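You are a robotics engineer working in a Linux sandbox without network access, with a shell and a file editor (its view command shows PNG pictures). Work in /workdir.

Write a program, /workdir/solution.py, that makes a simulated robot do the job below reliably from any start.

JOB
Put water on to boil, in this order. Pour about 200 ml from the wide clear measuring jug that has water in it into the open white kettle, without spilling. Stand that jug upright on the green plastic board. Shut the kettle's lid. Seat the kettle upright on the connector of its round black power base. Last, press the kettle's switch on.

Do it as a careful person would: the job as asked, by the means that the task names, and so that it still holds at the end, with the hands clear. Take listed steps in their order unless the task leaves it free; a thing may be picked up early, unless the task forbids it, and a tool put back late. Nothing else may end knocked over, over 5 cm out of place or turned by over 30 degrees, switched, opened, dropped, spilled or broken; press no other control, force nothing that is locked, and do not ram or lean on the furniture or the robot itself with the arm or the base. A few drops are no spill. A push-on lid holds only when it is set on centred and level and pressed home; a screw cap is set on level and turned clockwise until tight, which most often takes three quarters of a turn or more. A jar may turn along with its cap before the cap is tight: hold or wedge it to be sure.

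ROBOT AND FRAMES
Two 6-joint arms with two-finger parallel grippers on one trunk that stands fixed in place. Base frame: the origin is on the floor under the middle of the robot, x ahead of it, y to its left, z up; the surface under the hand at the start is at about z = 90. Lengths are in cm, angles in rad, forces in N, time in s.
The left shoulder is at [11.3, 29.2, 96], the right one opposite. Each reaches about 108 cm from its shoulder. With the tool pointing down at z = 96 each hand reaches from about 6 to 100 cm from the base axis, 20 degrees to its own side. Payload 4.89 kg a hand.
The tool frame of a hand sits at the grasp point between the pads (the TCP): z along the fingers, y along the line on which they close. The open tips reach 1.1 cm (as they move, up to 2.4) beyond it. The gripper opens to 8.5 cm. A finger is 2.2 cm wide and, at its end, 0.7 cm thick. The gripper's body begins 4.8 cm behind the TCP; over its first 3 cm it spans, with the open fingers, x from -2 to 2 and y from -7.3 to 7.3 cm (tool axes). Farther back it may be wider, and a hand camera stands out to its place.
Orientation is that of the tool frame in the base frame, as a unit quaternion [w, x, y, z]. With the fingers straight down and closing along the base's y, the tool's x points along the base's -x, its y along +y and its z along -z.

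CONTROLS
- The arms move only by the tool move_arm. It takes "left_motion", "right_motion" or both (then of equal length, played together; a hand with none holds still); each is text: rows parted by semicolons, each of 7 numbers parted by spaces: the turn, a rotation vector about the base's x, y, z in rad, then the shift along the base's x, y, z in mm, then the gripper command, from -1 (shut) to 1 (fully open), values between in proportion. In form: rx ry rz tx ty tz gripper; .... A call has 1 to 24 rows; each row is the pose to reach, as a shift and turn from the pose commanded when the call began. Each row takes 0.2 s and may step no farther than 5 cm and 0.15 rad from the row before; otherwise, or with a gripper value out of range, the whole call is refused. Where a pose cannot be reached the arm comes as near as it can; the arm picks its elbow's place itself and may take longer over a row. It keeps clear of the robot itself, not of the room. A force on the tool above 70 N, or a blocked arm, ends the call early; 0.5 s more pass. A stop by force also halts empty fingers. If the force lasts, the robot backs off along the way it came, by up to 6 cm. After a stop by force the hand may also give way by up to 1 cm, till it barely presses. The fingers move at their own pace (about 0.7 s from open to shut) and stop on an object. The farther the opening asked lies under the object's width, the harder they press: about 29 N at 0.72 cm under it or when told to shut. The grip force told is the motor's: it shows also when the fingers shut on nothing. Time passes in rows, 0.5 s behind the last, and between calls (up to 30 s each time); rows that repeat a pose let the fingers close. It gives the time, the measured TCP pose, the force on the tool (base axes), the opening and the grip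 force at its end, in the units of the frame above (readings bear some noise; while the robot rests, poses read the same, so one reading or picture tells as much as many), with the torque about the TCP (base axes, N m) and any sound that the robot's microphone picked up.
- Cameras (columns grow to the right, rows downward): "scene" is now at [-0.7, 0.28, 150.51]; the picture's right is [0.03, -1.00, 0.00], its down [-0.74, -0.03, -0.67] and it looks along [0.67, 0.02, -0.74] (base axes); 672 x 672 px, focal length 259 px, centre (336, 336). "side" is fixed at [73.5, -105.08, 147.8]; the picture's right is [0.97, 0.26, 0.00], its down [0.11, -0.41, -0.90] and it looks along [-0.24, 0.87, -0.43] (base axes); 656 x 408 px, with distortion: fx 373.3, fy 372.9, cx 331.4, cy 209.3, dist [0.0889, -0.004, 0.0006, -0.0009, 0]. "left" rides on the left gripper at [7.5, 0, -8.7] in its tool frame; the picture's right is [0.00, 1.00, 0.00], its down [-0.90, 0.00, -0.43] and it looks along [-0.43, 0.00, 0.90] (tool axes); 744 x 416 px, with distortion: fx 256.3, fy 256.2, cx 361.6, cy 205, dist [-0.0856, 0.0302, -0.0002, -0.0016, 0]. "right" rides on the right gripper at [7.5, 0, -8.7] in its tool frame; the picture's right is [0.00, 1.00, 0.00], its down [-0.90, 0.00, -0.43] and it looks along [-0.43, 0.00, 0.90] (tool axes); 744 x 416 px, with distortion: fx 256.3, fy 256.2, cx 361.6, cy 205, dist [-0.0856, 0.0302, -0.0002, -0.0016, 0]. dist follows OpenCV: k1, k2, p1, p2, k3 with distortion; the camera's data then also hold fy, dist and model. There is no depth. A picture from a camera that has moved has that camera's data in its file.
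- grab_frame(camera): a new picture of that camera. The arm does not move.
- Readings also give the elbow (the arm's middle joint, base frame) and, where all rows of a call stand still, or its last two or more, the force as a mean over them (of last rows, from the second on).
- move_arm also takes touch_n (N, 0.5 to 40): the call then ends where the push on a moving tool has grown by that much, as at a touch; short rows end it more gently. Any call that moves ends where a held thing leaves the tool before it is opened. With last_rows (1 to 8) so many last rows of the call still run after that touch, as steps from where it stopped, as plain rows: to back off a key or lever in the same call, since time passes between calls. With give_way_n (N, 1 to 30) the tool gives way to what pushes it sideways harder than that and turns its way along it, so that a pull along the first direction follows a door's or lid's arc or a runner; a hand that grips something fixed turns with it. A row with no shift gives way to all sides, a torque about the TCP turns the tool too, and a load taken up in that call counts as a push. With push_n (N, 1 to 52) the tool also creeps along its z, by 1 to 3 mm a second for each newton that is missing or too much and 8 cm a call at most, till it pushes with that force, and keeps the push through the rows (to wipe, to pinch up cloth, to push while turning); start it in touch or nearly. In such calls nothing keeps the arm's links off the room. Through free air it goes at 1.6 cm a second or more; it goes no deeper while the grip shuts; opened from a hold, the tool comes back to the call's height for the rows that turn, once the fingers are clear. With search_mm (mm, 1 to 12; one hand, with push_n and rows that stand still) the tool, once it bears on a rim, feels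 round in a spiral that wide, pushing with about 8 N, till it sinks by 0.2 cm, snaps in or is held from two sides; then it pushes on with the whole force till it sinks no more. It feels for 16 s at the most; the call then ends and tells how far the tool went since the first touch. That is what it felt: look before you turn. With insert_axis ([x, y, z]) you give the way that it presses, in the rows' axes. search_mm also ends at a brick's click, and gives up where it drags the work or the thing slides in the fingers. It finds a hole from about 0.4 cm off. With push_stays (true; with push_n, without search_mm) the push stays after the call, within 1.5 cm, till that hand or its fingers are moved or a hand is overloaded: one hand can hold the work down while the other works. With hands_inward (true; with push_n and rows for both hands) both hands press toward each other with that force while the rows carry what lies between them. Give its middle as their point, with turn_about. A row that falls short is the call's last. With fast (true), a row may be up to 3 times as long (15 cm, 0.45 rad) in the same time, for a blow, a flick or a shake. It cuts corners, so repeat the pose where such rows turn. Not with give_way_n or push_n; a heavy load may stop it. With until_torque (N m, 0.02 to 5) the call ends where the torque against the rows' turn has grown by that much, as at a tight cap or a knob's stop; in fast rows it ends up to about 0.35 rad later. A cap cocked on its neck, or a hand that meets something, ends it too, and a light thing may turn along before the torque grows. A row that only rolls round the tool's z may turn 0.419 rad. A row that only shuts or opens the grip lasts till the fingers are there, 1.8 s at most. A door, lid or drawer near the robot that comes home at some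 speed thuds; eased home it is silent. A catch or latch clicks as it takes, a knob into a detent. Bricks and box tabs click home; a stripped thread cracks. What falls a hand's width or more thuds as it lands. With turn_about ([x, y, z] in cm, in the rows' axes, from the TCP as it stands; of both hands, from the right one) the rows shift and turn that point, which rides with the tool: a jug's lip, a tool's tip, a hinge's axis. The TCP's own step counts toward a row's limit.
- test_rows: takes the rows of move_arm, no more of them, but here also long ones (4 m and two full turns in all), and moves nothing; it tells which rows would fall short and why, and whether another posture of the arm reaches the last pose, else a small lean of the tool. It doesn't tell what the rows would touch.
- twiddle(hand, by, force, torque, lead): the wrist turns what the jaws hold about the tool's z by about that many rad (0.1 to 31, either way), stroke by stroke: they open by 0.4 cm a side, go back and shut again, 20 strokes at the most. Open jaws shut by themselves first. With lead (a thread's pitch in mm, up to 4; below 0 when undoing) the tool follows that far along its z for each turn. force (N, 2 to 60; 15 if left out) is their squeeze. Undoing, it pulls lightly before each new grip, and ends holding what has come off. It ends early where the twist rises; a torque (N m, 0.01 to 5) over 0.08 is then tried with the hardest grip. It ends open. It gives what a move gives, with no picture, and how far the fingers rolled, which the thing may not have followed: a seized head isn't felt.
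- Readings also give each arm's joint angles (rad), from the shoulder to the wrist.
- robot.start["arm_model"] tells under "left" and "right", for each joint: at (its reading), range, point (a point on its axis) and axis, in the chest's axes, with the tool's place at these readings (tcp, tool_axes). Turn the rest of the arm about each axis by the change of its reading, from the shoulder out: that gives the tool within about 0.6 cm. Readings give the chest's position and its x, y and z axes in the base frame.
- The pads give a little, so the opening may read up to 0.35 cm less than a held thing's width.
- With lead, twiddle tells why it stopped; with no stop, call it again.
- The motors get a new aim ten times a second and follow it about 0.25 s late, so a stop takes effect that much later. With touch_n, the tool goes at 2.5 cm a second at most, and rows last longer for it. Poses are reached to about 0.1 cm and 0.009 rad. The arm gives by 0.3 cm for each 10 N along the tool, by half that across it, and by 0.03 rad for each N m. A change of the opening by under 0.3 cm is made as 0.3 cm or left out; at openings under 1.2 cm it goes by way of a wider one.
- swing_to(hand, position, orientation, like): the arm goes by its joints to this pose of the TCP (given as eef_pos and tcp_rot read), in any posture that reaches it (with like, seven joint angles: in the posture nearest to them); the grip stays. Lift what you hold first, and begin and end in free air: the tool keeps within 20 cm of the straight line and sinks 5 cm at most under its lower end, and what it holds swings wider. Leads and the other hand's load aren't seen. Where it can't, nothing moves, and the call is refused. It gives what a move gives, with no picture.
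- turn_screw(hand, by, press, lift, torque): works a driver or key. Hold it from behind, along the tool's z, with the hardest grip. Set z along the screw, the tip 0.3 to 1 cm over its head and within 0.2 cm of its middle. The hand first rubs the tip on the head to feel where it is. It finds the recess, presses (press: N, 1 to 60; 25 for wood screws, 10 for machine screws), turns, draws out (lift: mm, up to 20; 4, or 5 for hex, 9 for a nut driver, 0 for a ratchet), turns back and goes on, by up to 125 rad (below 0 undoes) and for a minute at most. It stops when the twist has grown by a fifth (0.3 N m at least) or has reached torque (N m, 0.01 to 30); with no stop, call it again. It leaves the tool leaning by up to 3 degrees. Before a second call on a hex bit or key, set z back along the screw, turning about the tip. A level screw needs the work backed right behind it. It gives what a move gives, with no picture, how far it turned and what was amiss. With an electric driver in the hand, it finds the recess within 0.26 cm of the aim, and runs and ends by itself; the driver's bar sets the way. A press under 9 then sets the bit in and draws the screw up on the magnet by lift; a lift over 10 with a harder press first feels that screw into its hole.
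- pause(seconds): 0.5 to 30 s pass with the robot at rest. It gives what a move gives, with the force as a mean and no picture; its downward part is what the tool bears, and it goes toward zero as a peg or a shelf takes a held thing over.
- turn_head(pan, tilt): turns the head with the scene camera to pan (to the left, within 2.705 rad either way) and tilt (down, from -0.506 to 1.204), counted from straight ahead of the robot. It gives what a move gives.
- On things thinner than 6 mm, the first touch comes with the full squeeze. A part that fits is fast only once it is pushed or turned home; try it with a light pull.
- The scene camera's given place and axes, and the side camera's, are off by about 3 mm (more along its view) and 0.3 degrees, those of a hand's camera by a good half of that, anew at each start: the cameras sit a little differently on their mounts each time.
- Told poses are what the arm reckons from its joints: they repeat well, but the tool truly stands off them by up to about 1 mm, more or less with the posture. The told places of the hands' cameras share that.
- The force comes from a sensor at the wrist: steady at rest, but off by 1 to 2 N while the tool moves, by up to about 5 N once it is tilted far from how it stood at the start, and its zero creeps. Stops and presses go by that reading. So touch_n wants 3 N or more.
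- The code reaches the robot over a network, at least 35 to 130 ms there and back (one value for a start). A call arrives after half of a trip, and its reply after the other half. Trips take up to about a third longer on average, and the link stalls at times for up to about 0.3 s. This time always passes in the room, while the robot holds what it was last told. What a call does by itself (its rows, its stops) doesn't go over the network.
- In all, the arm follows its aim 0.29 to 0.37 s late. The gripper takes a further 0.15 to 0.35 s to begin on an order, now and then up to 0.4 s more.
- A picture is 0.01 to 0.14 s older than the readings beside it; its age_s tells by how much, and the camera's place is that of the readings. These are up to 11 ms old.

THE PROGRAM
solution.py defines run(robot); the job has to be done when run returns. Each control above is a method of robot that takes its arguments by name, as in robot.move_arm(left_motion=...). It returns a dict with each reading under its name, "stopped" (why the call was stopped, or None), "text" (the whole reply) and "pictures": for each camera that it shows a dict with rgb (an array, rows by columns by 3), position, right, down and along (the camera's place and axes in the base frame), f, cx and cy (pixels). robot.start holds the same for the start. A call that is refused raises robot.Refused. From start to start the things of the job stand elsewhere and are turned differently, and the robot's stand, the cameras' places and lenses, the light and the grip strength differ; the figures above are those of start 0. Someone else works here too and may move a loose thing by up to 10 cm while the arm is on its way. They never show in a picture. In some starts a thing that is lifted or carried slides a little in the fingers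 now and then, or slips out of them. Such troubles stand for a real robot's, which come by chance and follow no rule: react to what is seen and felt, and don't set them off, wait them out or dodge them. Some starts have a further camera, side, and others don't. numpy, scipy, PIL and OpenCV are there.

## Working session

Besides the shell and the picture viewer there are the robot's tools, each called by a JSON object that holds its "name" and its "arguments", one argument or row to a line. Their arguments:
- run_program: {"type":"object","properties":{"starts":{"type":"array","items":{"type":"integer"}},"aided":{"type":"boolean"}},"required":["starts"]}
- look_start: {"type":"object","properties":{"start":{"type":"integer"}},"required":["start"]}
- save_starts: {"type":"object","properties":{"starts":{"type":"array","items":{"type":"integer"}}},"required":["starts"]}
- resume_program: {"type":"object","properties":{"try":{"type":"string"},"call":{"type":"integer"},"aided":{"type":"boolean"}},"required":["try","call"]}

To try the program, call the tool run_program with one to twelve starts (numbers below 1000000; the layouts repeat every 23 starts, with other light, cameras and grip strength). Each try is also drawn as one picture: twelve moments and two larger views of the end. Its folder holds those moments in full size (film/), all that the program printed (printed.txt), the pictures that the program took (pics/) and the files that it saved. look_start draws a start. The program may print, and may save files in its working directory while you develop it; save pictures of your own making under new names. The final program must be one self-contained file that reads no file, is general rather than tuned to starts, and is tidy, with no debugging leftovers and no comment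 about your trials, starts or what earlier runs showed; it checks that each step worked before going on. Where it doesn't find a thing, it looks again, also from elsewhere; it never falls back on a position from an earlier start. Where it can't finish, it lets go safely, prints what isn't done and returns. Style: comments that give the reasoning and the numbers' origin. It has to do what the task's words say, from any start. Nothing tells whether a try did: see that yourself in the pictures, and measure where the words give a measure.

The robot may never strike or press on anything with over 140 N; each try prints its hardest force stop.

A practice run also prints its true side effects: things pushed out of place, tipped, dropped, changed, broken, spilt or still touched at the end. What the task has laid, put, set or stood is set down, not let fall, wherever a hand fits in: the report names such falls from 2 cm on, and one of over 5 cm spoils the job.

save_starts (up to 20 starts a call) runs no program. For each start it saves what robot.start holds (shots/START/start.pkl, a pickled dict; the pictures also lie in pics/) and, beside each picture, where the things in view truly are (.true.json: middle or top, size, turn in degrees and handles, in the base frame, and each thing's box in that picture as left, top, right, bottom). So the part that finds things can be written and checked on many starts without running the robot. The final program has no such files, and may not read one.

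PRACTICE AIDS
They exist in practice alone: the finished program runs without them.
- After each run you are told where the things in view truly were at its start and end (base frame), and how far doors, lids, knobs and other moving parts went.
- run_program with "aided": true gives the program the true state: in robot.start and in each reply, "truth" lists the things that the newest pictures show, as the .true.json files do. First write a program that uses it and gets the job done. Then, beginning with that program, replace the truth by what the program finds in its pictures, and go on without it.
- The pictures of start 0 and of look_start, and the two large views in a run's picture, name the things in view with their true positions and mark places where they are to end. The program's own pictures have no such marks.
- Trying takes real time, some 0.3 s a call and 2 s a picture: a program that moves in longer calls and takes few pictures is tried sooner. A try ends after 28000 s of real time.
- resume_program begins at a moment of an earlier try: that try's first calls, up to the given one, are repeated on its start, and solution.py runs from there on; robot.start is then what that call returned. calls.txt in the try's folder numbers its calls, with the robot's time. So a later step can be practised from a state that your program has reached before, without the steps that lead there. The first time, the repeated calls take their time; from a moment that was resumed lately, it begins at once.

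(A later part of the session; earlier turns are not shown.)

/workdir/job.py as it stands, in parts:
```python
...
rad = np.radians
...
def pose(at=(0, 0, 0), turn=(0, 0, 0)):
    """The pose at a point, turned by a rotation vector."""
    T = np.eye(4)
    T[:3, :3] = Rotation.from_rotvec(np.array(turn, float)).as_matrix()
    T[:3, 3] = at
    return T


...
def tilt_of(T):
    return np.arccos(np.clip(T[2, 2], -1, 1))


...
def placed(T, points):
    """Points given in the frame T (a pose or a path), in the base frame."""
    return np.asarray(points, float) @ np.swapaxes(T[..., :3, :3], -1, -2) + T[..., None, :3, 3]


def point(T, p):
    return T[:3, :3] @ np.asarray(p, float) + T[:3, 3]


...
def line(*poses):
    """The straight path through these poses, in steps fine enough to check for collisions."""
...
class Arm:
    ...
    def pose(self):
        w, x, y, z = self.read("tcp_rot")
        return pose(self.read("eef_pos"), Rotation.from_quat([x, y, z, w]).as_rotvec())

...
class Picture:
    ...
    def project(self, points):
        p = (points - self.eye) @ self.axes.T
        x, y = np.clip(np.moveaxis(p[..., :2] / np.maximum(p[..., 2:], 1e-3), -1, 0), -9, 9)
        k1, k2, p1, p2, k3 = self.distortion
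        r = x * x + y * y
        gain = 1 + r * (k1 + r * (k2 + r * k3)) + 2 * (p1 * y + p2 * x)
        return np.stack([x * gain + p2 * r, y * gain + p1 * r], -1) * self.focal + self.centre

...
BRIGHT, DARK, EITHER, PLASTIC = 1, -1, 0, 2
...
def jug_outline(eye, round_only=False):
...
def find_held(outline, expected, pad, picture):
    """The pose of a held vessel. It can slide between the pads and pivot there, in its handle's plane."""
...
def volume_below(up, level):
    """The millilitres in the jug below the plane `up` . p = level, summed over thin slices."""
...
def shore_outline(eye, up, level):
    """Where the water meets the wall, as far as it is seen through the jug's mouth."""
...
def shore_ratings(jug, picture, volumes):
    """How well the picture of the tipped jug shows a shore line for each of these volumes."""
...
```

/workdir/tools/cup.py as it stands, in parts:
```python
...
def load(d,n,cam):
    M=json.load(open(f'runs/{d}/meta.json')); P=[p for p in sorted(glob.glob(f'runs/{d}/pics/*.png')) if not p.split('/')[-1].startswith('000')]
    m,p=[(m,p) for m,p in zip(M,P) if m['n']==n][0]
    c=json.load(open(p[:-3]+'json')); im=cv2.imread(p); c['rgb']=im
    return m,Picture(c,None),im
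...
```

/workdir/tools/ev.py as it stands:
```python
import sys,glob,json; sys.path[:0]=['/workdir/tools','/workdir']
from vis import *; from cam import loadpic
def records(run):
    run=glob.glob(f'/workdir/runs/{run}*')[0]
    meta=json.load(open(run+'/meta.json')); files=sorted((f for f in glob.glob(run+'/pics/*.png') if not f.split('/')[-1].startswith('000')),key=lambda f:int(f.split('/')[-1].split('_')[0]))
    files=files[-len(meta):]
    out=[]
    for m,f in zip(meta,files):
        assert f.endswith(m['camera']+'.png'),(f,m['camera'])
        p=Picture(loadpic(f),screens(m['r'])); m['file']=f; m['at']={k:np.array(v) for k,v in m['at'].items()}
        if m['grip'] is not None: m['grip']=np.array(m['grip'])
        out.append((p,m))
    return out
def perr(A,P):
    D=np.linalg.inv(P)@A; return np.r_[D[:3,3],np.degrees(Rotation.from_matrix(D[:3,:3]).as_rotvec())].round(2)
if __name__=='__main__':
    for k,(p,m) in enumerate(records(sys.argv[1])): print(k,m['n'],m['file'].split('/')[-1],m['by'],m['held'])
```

```bash
cd /workdir; cat > tools/wat.py <<'E'
import sys; sys.path[:0]=['/workdir/tools','/workdir']
from ev import *
from devlib import true_pose
TRUE={'0':257,'6':254,'11':289}
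vols=np.arange(10,400,2.0)
def est(jug,p):
    r=shore_ratings(jug,p,vols); return f'{vols[r.argmax()]:4.0f} ({r.max():.2f})'
for run in sys.argv[1:]:
    print(run,TRUE.get(run.split('start')[1]))
    first=True
    for p,m in records(run):
        if m['held']!='the jug' or m['camera']=='scene' or m['by'][-1]!='check_hold': continue
        if m['by'][-2]=='carry' and m['by'][-3]!='pour' or m['by'][-2]=='take': continue
        tool=pose(m['r'][m['holder']+'_eef_pos'],Rotation.from_quat(np.roll(m['r'][m['holder']+'_tcp_rot'],-1)).as_rotvec())
        exp=tool@np.linalg.inv(m['grip'])
        if tilt_of(exp)>rad(58): continue
        own,r=find_held(jug_outline,exp,m['grip'][:3,3],p)
        print('  ',m['n'],m['by'][-2][:7].ljust(7),m['camera'][0],f'tilt {np.degrees(tilt_of(exp)):.1f} own {np.degrees(tilt_of(own)):.1f}','prev',est(exp,p),'own',est(own,p),f'r {r:.2f}',perr(own,exp))
E
OMP_NUM_THREADS=1 python tools/wat.py 020_start11 017_start11 020_start0 > /tmp/a.txt & OMP_NUM_THREADS=1 python tools/wat.py 020_start6 016_start0 016_start6 > /tmp/b.txt; wait; cat /tmp/a.txt /tmp/b.txt
```

```text
020_start11 289
   50 measure l tilt 29.9 own 30.6 prev  280 (0.26) own  288 (0.29) r 0.48 [ 0.18 -0.01 -0.02  0.13 -0.66 -0.29]
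   53 measure l tilt 36.8 own 37.0 prev  260 (0.29) own  266 (0.31) r 0.48 [ 0.06 -0.01 -0.02  0.12 -0.12  0.01]
   56 carry   l tilt 29.8 own 29.9 prev  268 (0.25) own  294 (0.33) r 0.48 [ 0.05 -0.08  0.04 -0.01 -0.09  0.61]
   59 carry   l tilt 29.7 own 29.5 prev  278 (0.34) own  282 (0.34) r 0.49 [-0.04  0.01 -0.08 -0.    0.24 -1.  ]
   62 carry   l tilt 30.2 own 30.1 prev  278 (0.38) own  286 (0.33) r 0.44 [ 0.03  0.06 -0.04  0.18  0.14 -0.35]
   66 tip_out l tilt 53.9 own 53.6 prev  286 (0.20) own  266 (0.22) r 0.46 [-0.04  0.03 -0.02  0.06  0.36  0.33]
   78 measure l tilt 29.9 own 30.0 prev   64 (0.30) own   64 (0.32) r 0.42 [ 0.02 -0.01  0.02  0.01 -0.14 -0.2 ]
   81 measure l tilt 36.9 own 36.9 prev   64 (0.37) own   64 (0.37) r 0.46 [ 0.   -0.02  0.01 -0.18  0.   -0.18]
017_start11 289
   17 measure r tilt 29.7 own 29.7 prev  288 (0.45) own  284 (0.42) r 0.52 [-0.01 -0.02  0.03  0.02 -0.08  0.14]
   20 measure r tilt 37.4 own 37.5 prev  280 (0.42) own  284 (0.44) r 0.46 [ 0.04 -0.04 -0.02  0.06 -0.06  0.06]
   22 carry   r tilt 29.9 own 30.0 prev  294 (0.44) own  294 (0.42) r 0.45 [-0.02 -0.03 -0.03 -0.1  -0.09  0.04]
   25 carry   r tilt 29.9 own 30.2 prev  290 (0.37) own  288 (0.41) r 0.45 [ 0.05  0.04  0.03  0.09 -0.29  0.04]
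   29 tip_out r tilt 53.0 own 53.0 prev  280 (0.17) own  274 (0.22) r 0.47 [-0.01 -0.05  0.01 -0.02  0.04 -0.76]
   41 measure r tilt 29.9 own 29.9 prev   78 (0.34) own   76 (0.38) r 0.42 [-0.01  0.03  0.03  0.08 -0.02  0.58]
   44 measure r tilt 36.9 own 37.0 prev   76 (0.39) own   76 (0.37) r 0.44 [ 0.03 -0.02  0.   -0.05 -0.06  0.24]
020_start0 257
   53 measure l tilt 29.5 own 29.9 prev  230 (0.23) own  256 (0.37) r 0.51 [ 0.1   0.06 -0.18 -0.17 -0.44 -0.64]
   56 measure l tilt 36.9 own 37.3 prev  238 (0.26) own  254 (0.32) r 0.52 [ 0.08  0.03 -0.17 -0.02 -0.35 -0.29]
   59 carry   l tilt 30.1 own 30.2 prev  242 (0.36) own  244 (0.36) r 0.53 [ 0.02 -0.02  0.   -0.03 -0.05 -0.17]
   65 carry   l tilt 30.1 own 30.4 prev  248 (0.36) own  250 (0.34) r 0.54 [ 0.02  0.02 -0.07  0.07 -0.3  -0.22]
   68 carry   l tilt 29.7 own 29.8 prev  258 (0.35) own  256 (0.35) r 0.44 [-0.04  0.02 -0.03  0.15 -0.08 -0.15]
   78 tip_out l tilt 55.1 own 56.8 prev  224 (0.17) own  242 (0.21) r 0.50 [-0.03  0.08 -0.66  0.23 -1.67  0.66]
   90 measure l tilt 30.0 own 29.9 prev   50 (0.28) own   46 (0.29) r 0.45 [-0.02  0.01  0.03  0.03  0.11  0.02]
   93 measure l tilt 36.7 own 36.6 prev   48 (0.36) own   46 (0.35) r 0.46 [-0.02  0.03  0.02  0.07  0.11  0.56]
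020_start6 254
   92 measure l tilt 29.7 own 29.6 prev  246 (0.29) own  254 (0.41) r 0.50 [-0.    0.06 -0.05 -0.01  0.07 -0.89]
   95 measure l tilt 36.8 own 36.8 prev  244 (0.35) own  252 (0.38) r 0.50 [ 0.05 -0.   -0.04 -0.06 -0.02 -0.44]
   99 carry   l tilt 30.2 own 30.3 prev  258 (0.23) own  256 (0.42) r 0.52 [-0.02  0.15 -0.02  0.04 -0.05 -0.5 ]
   102 carry   l tilt 29.9 own 30.0 prev  262 (0.21) own  258 (0.39) r 0.47 [ 0.03  0.13 -0.01  0.03 -0.09 -0.36]
   106 carry   l tilt 29.6 own 29.9 prev  250 (0.29) own  232 (0.24) r 0.48 [ 0.08  0.22  0.    0.35 -0.32 -0.01]
   110 tip_out l tilt 55.3 own 55.2 prev  224 (0.30) own  232 (0.26) r 0.50 [ 0.03 -0.08 -0.07 -0.06  0.01  0.02]
   124 measure l tilt 30.1 own 30.2 prev   60 (0.33) own   52 (0.32) r 0.49 [-0.07  0.02  0.05  0.17 -0.11 -0.15]
   127 measure l tilt 36.7 own 36.8 prev   54 (0.26) own   54 (0.32) r 0.47 [ 0.   -0.04  0.02 -0.01 -0.11  0.01]
016_start0 257
   16 measure l tilt 29.7 own 30.1 prev  236 (0.39) own  258 (0.43) r 0.46 [ 0.15 -0.02 -0.19 -0.2  -0.38 -0.09]
   19 measure l tilt 36.9 own 36.8 prev  248 (0.38) own  256 (0.33) r 0.48 [-0.02 -0.03 -0.13 -0.11  0.05 -0.56]
   21 carry   l tilt 30.4 own 30.6 prev  250 (0.43) own  254 (0.46) r 0.48 [ 0.02  0.03 -0.04  0.14 -0.16 -0.35]
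   24 carry   l tilt 30.0 own 30.2 prev  252 (0.44) own  258 (0.45) r 0.47 [ 0.07  0.   -0.03 -0.   -0.17  0.81]
   28 tip_out l tilt 54.7 own 54.6 prev  244 (0.21) own  250 (0.21) r 0.46 [-0.   -0.02 -0.07 -0.1   0.07  0.13]
   40 measure l tilt 30.1 own 30.3 prev   56 (0.29) own   56 (0.33) r 0.45 [ 0.07  0.08  0.1   0.35 -0.21  0.36]
   43 measure l tilt 36.6 own 36.4 prev   56 (0.34) own   54 (0.35) r 0.46 [-0.    0.02  0.03  0.15  0.15  0.21]
016_start6 254
   17 measure l tilt 29.9 own 30.0 prev  238 (0.35) own  248 (0.42) r 0.55 [ 0.08  0.04 -0.07 -0.15 -0.12 -0.1 ]
   20 measure l tilt 36.9 own 37.0 prev  244 (0.41) own  248 (0.45) r 0.54 [ 0.07  0.02  0.   -0.09 -0.11 -0.08]
   22 carry   l tilt 30.4 own 30.5 prev  256 (0.44) own  256 (0.44) r 0.49 [-0.   -0.01 -0.02 -0.18 -0.06  0.02]
   25 carry   l tilt 30.0 own 29.9 prev  256 (0.34) own  256 (0.33) r 0.52 [ 0.01 -0.01  0.01 -0.02  0.06  1.32]
   29 tip_out l tilt 55.0 own 55.0 prev  234 (0.24) own  238 (0.29) r 0.53 [ 0.09 -0.03  0.02 -0.13 -0.02 -0.4 ]
   43 measure l tilt 30.0 own 27.2 prev   94 (0.24) own   38 (0.32) r 0.49 [-0.87  0.04  0.22  0.13  2.77  0.16]
   46 measure l tilt 36.6 own 37.0 prev   40 (0.38) own   44 (0.38) r 0.49 [ 0.15  0.    0.03 -0.11 -0.48  0.29]
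```

```bash
cd /workdir; cat > tools/wat2.py <<'E'
import sys; sys.path[:0]=['/workdir/tools','/workdir']
from ev import *
tiles=[]
for run,n,V in (('020_start11',53,288),('020_start11',50,288),('020_start6',106,254),('017_start11',20,288)):
    p,m=[(p,m) for p,m in records(run) if m['n']==n][0]
    tool=pose(m['r'][m['holder']+'_eef_pos'],Rotation.from_quat(np.roll(m['r'][m['holder']+'_tcp_rot'],-1)).as_rotvec())
    exp=tool@np.linalg.inv(m['grip']); own,r=find_held(jug_outline,exp,m['grip'][:3,3],p)
    g=p.rgb[:260,230:490]; g=np.clip((g-np.percentile(g[40:220,50:210],1))/(np.percentile(g[40:220,50:210],97)-np.percentile(g[40:220,50:210],1)),0,1)*255
    S=3.6; raw=cv2.resize(g[...,::-1].astype(np.uint8),None,fx=S,fy=S,interpolation=cv2.INTER_CUBIC); im=raw.copy()
    eye=point(np.linalg.inv(own),p.eye); up=own[2,:3]; L=np.linspace(-5,12,100); lev=np.interp(V,[volume_below(up,l) for l in L],L)
    for rows,col in ((jug_outline(eye),(0,0,255)),(shore_outline(eye,up,lev),(0,160,0))):
        for u in (p.project(placed(own,rows[:,:3]))+.5-(230,0))*S: cv2.circle(im,tuple(u.astype(int)),1,col,-1)
    tiles.append(im[:760])
cv2.imwrite('viz/m1.png',np.vstack([np.hstack(tiles[:2]),np.hstack(tiles[2:])]))
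E
python tools/wat2.py
```

```text
(no output)
```

View /workdir/viz/m1.png

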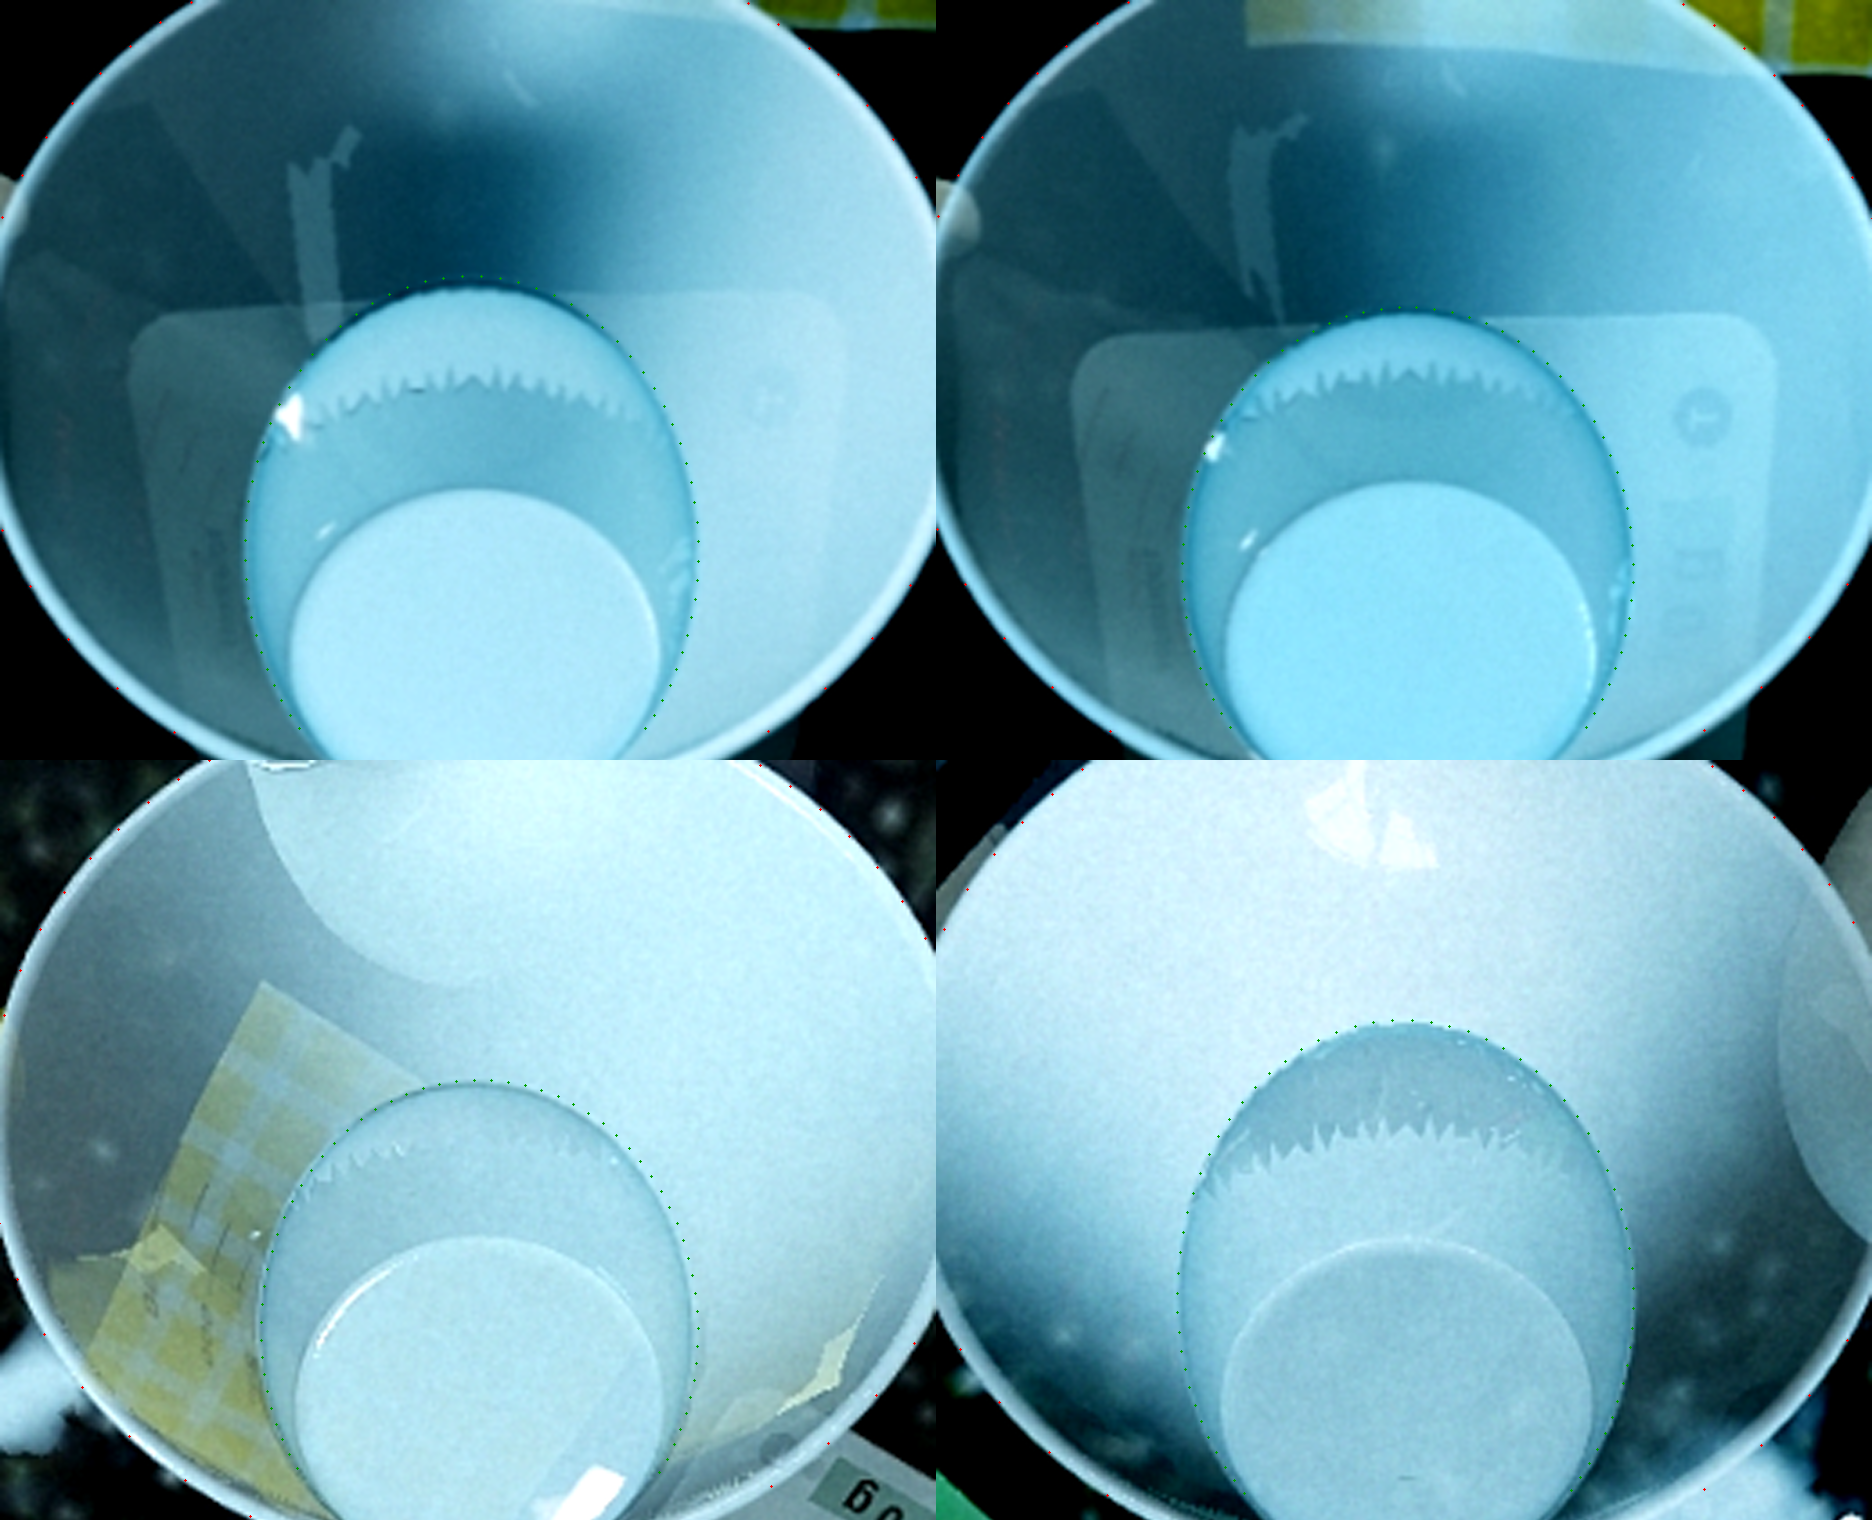

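```bash
cd /workdir; cat > tools/wat.py <<'E'
import sys; sys.path[:0]=['/workdir/tools','/workdir']
from ev import *
import job
TRUE={'0':257,'6':254,'11':289}
vols=np.arange(10,500,2.0)
so=job.shore_outline
def est(jug,p,pol):
    def o(eye,up,level):
        r=so(eye,up,level); r[:,6]=pol; return r
    job.shore_outline=o
    r=job.shore_ratings(jug,p,vols); v=vols[r.argmax()]; return f'{v:4.0f} ({r.max():.2f}/{r[abs(vols-v)>40].max():.2f})'
for run in sys.argv[1:]:
    print(run,TRUE.get(run.split('start')[1]))
    for p,m in records(run):
        if m['held']!='the jug' or m['camera']=='scene' or m['by'][-1]!='check_hold': continue
        if m['by'][-2]=='carry' and m['by'][-3]!='pour' or m['by'][-2]=='take': continue
        tool=pose(m['r'][m['holder']+'_eef_pos'],Rotation.from_quat(np.roll(m['r'][m['holder']+'_tcp_rot'],-1)).as_rotvec())
        exp=tool@np.linalg.inv(m['grip'])
        if tilt_of(exp)>rad(58): continue
        own,r=find_held(jug_outline,exp,m['grip'][:3,3],p)
        print('  ',m['n'],m['by'][-2][:7].ljust(7),m['camera'][0],f'tilt {np.degrees(tilt_of(own)):.1f}','either',est(own,p,EITHER),'dark',est(own,p,DARK))
E
OMP_NUM_THREADS=1 python tools/wat.py 020_start11 017_start11 020_start0 017_start13 017_start14 > /tmp/a.txt & OMP_NUM_THREADS=1 python tools/wat.py 020_start6 016_start0 016_start6 016_start13 017_start28 > /tmp/b.txt; wait; cat /tmp/a.txt /tmp/b.txt
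```

```text
020_start11 289
   50 measure l tilt 30.6 either  288 (0.29/0.11) dark  294 (0.17/0.04)
   53 measure l tilt 37.0 either  266 (0.31/0.19) dark  294 (0.15/0.05)
   56 carry   l tilt 29.9 either  294 (0.33/0.18) dark  298 (0.15/0.03)
   59 carry   l tilt 29.5 either  282 (0.34/0.14) dark  286 (0.22/0.02)
   62 carry   l tilt 30.1 either  286 (0.33/0.14) dark  288 (0.23/0.01)
   66 tip_out l tilt 53.6 either  266 (0.22/0.13) dark  266 (0.19/0.06)
   78 measure l tilt 30.0 either   64 (0.32/0.08) dark   66 (0.25/0.02)
   81 measure l tilt 36.9 either   64 (0.37/0.14) dark   66 (0.31/-0.00)
017_start11 289
   17 measure r tilt 29.7 either  284 (0.42/0.16) dark  286 (0.28/0.00)
   20 measure r tilt 37.5 either  284 (0.44/0.17) dark  286 (0.28/0.00)
   22 carry   r tilt 30.0 either  294 (0.42/0.14) dark  296 (0.26/0.00)
   25 carry   r tilt 30.2 either  288 (0.41/0.12) dark  292 (0.26/0.02)
   29 tip_out r tilt 53.0 either  274 (0.22/0.09) dark  276 (0.13/0.05)
   41 measure r tilt 29.9 either   76 (0.38/0.12) dark   78 (0.29/0.02)
   44 measure r tilt 37.0 either   76 (0.37/0.10) dark   78 (0.32/0.01)
020_start0 257
   53 measure l tilt 29.9 either  256 (0.37/0.10) dark  258 (0.26/0.03)
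   56 measure l tilt 37.3 either  254 (0.32/0.11) dark  256 (0.24/0.03)
   59 carry   l tilt 30.2 either  244 (0.36/0.13) dark  246 (0.28/0.02)
   65 carry   l tilt 30.4 either  250 (0.34/0.15) dark  254 (0.27/-0.00)
   68 carry   l tilt 29.8 either  256 (0.35/0.13) dark  260 (0.27/0.02)
   78 tip_out l tilt 56.8 either  242 (0.21/0.08) dark  244 (0.13/0.02)
   90 measure l tilt 29.9 either   46 (0.29/0.03) dark   50 (0.29/0.00)
   93 measure l tilt 36.6 either   46 (0.35/0.05) dark   50 (0.35/0.01)
017_start13 None
   17 measure l tilt 30.2 either  266 (0.45/0.25) dark  268 (0.22/-0.00)
   20 measure l tilt 36.9 either  264 (0.38/0.18) dark  266 (0.23/-0.00)
   22 carry   l tilt 30.2 either  260 (0.38/0.18) dark  264 (0.24/-0.00)
   25 carry   l tilt 29.9 either  266 (0.29/0.22) dark  266 (0.23/0.03)
   28 carry   l tilt 30.5 either  278 (0.29/0.12) dark  278 (0.17/0.02)
   32 tip_out l tilt 54.4 either  262 (0.24/0.08) dark  250 (0.15/0.03)
   44 measure l tilt 30.3 either   62 (0.36/0.07) dark   64 (0.28/-0.00)
   47 measure l tilt 36.6 either   64 (0.37/0.08) dark   66 (0.30/-0.01)
017_start14 None
   16 measure l tilt 29.8 either  252 (0.44/0.15) dark  256 (0.22/0.01)
   19 measure l tilt 37.0 either  248 (0.44/0.12) dark  254 (0.25/0.00)
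   21 carry   l tilt 30.1 either  254 (0.42/0.16) dark  258 (0.17/0.02)
   24 carry   l tilt 30.1 either  236 (0.31/0.16) dark  252 (0.08/0.03)
   28 tip_out l tilt 54.7 either  238 (0.30/0.08) dark  222 (0.15/0.07)
   40 measure l tilt 29.6 either   50 (0.37/0.07) dark   22 (0.07/0.03)
   43 measure l tilt 37.3 either   46 (0.29/0.04) dark   12 (0.08/0.03)
020_start6 254
   92 measure l tilt 29.6 either  254 (0.41/0.10) dark  258 (0.26/0.02)
   95 measure l tilt 36.8 either  252 (0.38/0.08) dark  254 (0.27/0.03)
   99 carry   l tilt 30.3 either  256 (0.42/0.14) dark  260 (0.31/0.02)
   102 carry   l tilt 30.0 either  258 (0.39/0.11) dark  262 (0.30/0.00)
   106 carry   l tilt 29.9 either  232 (0.24/0.12) dark  248 (0.14/0.04)
   110 tip_out l tilt 55.2 either  232 (0.26/0.12) dark  234 (0.21/0.05)
   124 measure l tilt 30.2 either   52 (0.32/0.04) dark   56 (0.26/0.01)
   127 measure l tilt 36.8 either   54 (0.32/0.02) dark   56 (0.29/0.02)
016_start0 257
   16 measure l tilt 30.1 either  258 (0.43/0.10) dark  262 (0.22/0.01)
   19 measure l tilt 36.8 either  256 (0.33/0.10) dark  258 (0.18/0.01)
   21 carry   l tilt 30.6 either  254 (0.46/0.10) dark  254 (0.25/0.03)
   24 carry   l tilt 30.2 either  258 (0.45/0.11) dark  262 (0.23/0.02)
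   28 tip_out l tilt 54.6 either  250 (0.21/0.05) dark  258 (0.05/0.02)
   40 measure l tilt 30.3 either   56 (0.33/0.02) dark   58 (0.19/-0.01)
   43 measure l tilt 36.4 either   54 (0.35/0.02) dark   56 (0.22/-0.00)
016_start6 254
   17 measure l tilt 30.0 either  248 (0.42/0.17) dark  252 (0.24/-0.00)
   20 measure l tilt 37.0 either  248 (0.45/0.17) dark  252 (0.26/-0.00)
   22 carry   l tilt 30.5 either  256 (0.44/0.16) dark  260 (0.25/0.01)
   25 carry   l tilt 29.9 either  256 (0.33/0.11) dark  260 (0.28/0.01)
   29 tip_out l tilt 55.0 either  238 (0.29/0.07) dark  240 (0.24/0.03)
   43 measure l tilt 27.2 either   38 (0.32/0.06) dark   42 (0.30/0.01)
   46 measure l tilt 37.0 either   44 (0.38/0.03) dark   48 (0.37/0.00)
016_start13 None
   17 measure l tilt 29.7 either  266 (0.43/0.23) dark  268 (0.20/0.01)
   20 measure l tilt 36.8 either  266 (0.37/0.14) dark  268 (0.21/-0.00)
   22 carry   l tilt 31.3 either  276 (0.35/0.16) dark  278 (0.21/0.01)
   25 carry   l tilt 29.5 either  266 (0.30/0.21) dark  268 (0.24/0.03)
   28 carry   l tilt 30.1 either  272 (0.34/0.11) dark  272 (0.21/0.01)
   32 tip_out l tilt 54.0 either  254 (0.25/0.08) dark  252 (0.19/0.03)
   44 measure l tilt 30.3 either   70 (0.39/0.07) dark   70 (0.27/-0.00)
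   47 measure l tilt 36.8 either   68 (0.40/0.08) dark   70 (0.32/-0.00)
017_start28 None
   18 measure l tilt 30.0 either  280 (0.38/0.16) dark  284 (0.06/0.03)
   21 measure l tilt 37.3 either  276 (0.38/0.11) dark  280 (0.14/0.03)
   23 carry   l tilt 30.4 either  280 (0.37/0.16) dark  284 (0.07/0.02)
   26 carry   l tilt 30.1 either  248 (0.28/0.18) dark  284 (0.05/0.03)
   29 carry   l tilt 29.9 either  282 (0.25/0.16) dark  282 (0.06/0.02)
   33 tip_out l tilt 53.8 either  264 (0.32/0.09) dark  248 (0.23/0.05)
   45 measure l tilt 30.4 either   64 (0.35/0.04) dark   34 (0.06/0.03)
   48 measure l tilt 36.8 either   64 (0.34/0.11) dark   22 (0.09/0.03)
```

```bash
cd /workdir; cat > tools/wat3.py <<'E'
import sys,pickle; sys.path[:0]=['/workdir/tools','/workdir']
from ev import *
vols=np.arange(10,500,2.0); out=[]
for run in sys.argv[2:]:
    for p,m in records(run):
        if m['held']!='the jug' or m['camera']=='scene' or m['by'][-1]!='check_hold': continue
        if m['by'][-2]=='carry' and m['by'][-3]!='pour' or m['by'][-2] in ('take','tip_out'): continue
        tool=pose(m['r'][m['holder']+'_eef_pos'],Rotation.from_quat(np.roll(m['r'][m['holder']+'_tcp_rot'],-1)).as_rotvec())
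        exp=tool@np.linalg.inv(m['grip'])
        own,r=find_held(jug_outline,exp,m['grip'][:3,3],p)
        out.append((run,m['n'],m['water'][0] is not None and m['water'][1]<m['water'][0],shore_ratings(own,p,vols)))
pickle.dump(out,open(sys.argv[1],'wb'))
E
OMP_NUM_THREADS=1 python tools/wat3.py /tmp/a.pk 020_start11 017_start11 020_start0 017_start13 017_start14 & OMP_NUM_THREADS=1 python tools/wat3.py /tmp/b.pk 020_start6 016_start0 016_start6 016_start13 017_start28; wait
cat > tools/t1.py <<'E'
import pickle,numpy as np,cv2
D=pickle.load(open('/tmp/a.pk','rb'))+pickle.load(open('/tmp/b.pk','rb')); vols=np.arange(10,500,2.0)
runs=list(dict.fromkeys(d[0] for d in D)); T=[]
for r in runs:
    im=np.full((260,900,3),255,np.uint8); cv2.putText(im,r,(5,15),0,.5,(0,0,0))
    for v in range(0,360,50): cv2.line(im,(int(v*2.5),0),(int(v*2.5),260),(220,220,220)); cv2.putText(im,str(v),(int(v*2.5),255),0,.4,(0,0,0))
    for k,d in enumerate(d for d in D if d[0]==r):
        cv2.polylines(im,[np.c_[vols*2.5,240-d[3]*480].astype(np.int32)],False,[(255,0,0),(0,150,0),(0,0,255),(200,0,200),(0,160,200),(100,100,0),(0,0,0)][k%7],1,cv2.LINE_AA)
    T.append(im)
cv2.imwrite('viz/m1.png',np.hstack([np.vstack(T[:5]),np.vstack(T[5:])]))
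E
python tools/t1.py
```

```text
(no output)
```

View /workdir/viz/m1.png

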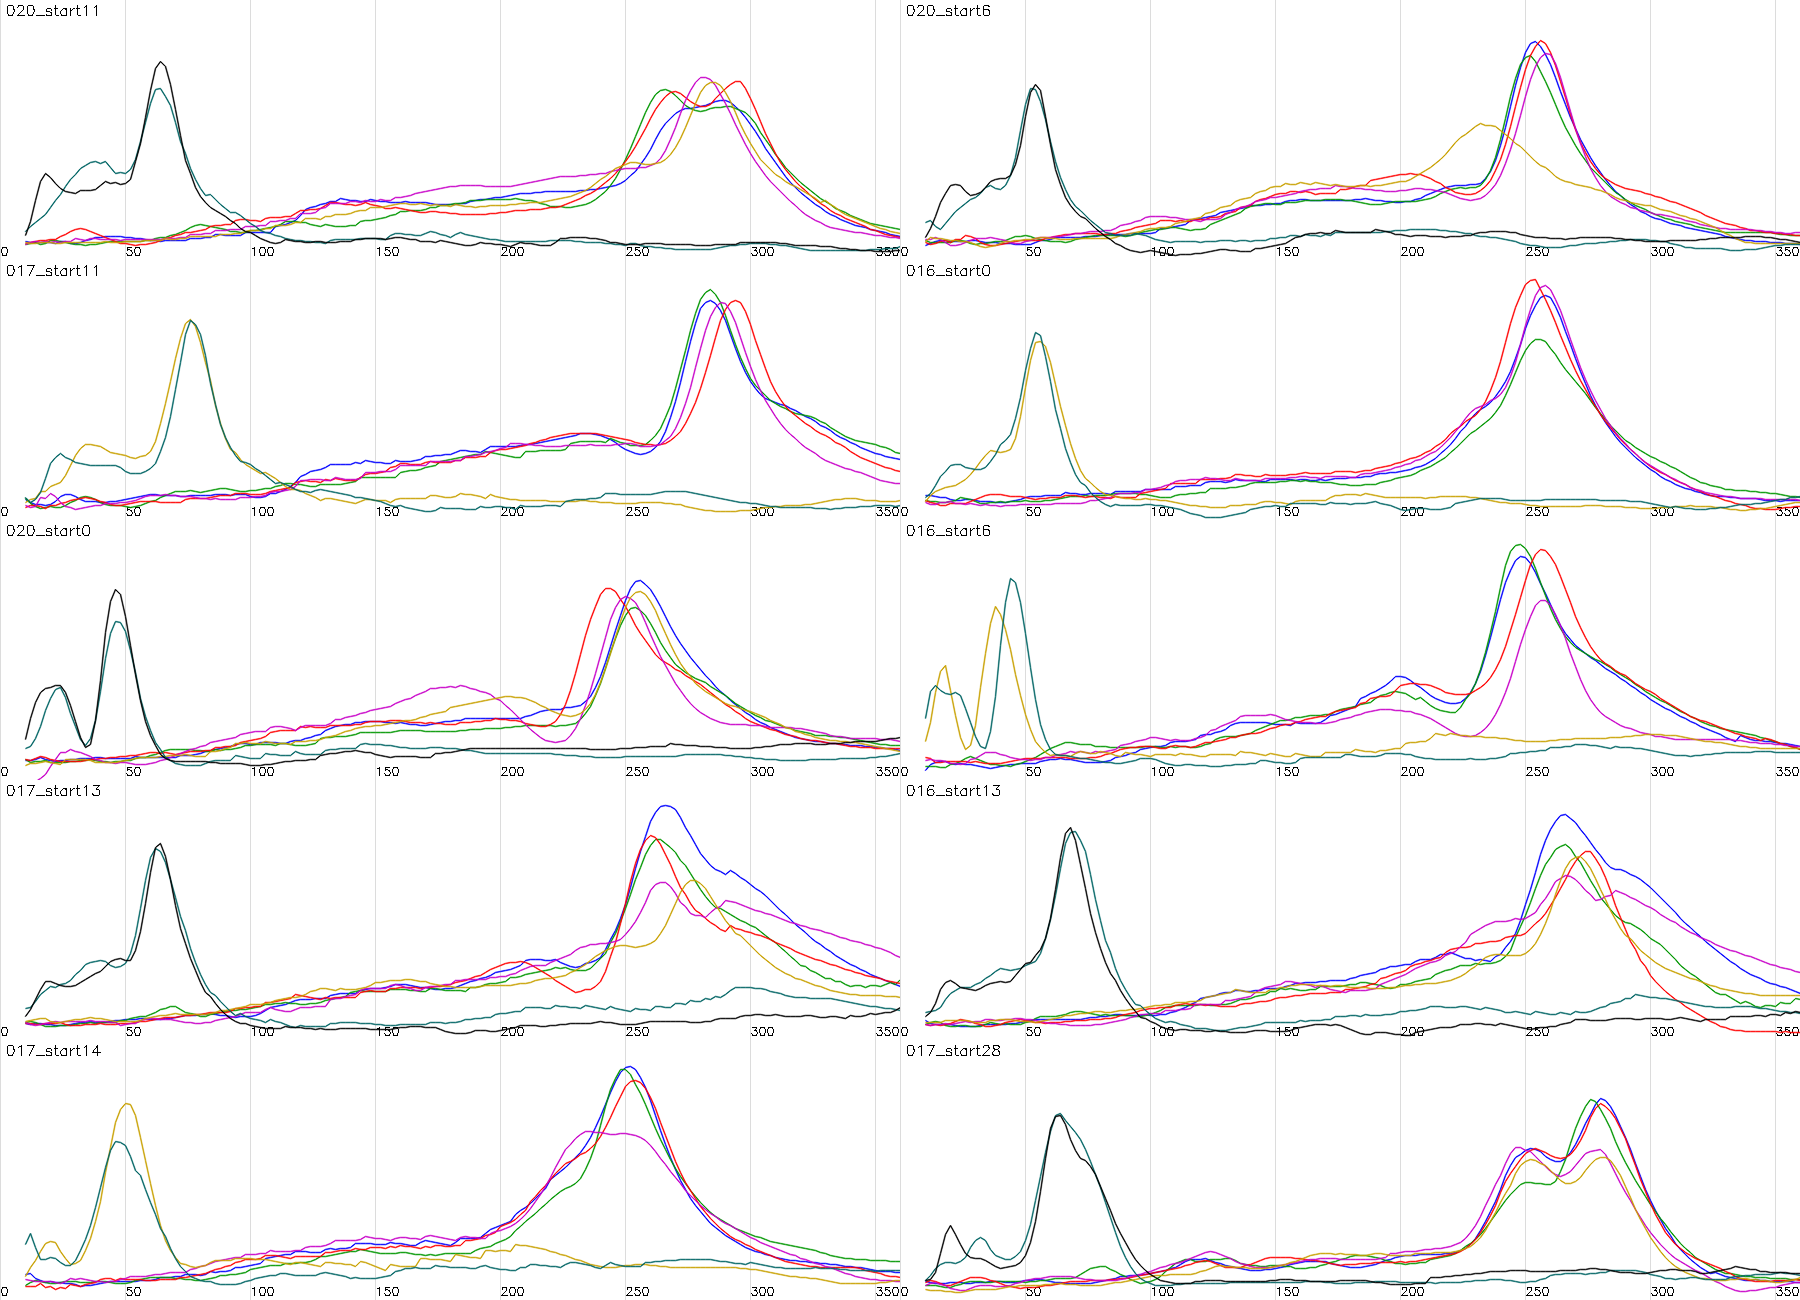

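```bash
cd /workdir; cat > tools/t1.py <<'E'
import pickle,numpy as np
D=pickle.load(open('/tmp/a.pk','rb'))+pickle.load(open('/tmp/b.pk','rb')); vols=np.arange(10,500,2.0)
for r in dict.fromkeys(d[0] for d in D):
    for after in (False,True):
        R=[d[3] for d in D if d[0]==r and d[2]==after]
        f=lambda c,s: vols[c>s*c.max()].max()
        print(r,after,[f(np.mean(R[:2],0),s) for s in (0.99,0.9,0.85,0.8)],[int(f(c,0.85)) for c in R],np.mean(R[:2],0).max().round(2))
E
python tools/t1.py | sed 's/np.float64//g'
```

```text
020_start11 False [(292.0), (298.0), (300.0), (302.0)] [298, 296, 300, 288, 292] 0.28
020_start11 True [(64.0), (66.0), (68.0), (68.0)] [68, 68] 0.34
017_start11 False [(284.0), (288.0), (290.0), (292.0)] [290, 290, 300, 294] 0.43
017_start11 True [(76.0), (78.0), (80.0), (80.0)] [80, 80] 0.38
020_start0 False [(256.0), (260.0), (262.0), (264.0)] [264, 260, 250, 256, 262] 0.34
020_start0 True [(46.0), (48.0), (50.0), (50.0)] [50, 48] 0.32
017_start13 False [(266.0), (272.0), (274.0), (276.0)] [276, 274, 266, 292, 284] 0.41
017_start13 True [(64.0), (66.0), (66.0), (68.0)] [66, 66] 0.36
017_start14 False [(252.0), (256.0), (258.0), (260.0)] [258, 256, 262, 262] 0.44
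017_start14 True [(50.0), (52.0), (54.0), (54.0)] [54, 52] 0.32
020_start6 False [(252.0), (258.0), (258.0), (260.0)] [260, 258, 262, 264, 244] 0.4
020_start6 True [(54.0), (56.0), (56.0), (56.0)] [56, 56] 0.32
016_start0 False [(258.0), (262.0), (264.0), (266.0)] [264, 264, 260, 264] 0.38
016_start0 True [(56.0), (58.0), (58.0), (58.0)] [60, 58] 0.34
016_start6 False [(250.0), (254.0), (254.0), (256.0)] [256, 254, 264, 262] 0.44
016_start6 True [(44.0), (46.0), (46.0), (46.0)] [40, 48] 0.3
016_start13 False [(266.0), (272.0), (274.0), (276.0)] [276, 272, 280, 292, 278] 0.4
016_start13 True [(68.0), (70.0), (72.0), (72.0)] [74, 70] 0.4
017_start28 False [(280.0), (284.0), (286.0), (286.0)] [288, 282, 288, 284, 288] 0.37
017_start28 True [(64.0), (66.0), (68.0), (70.0)] [70, 68] 0.34
```

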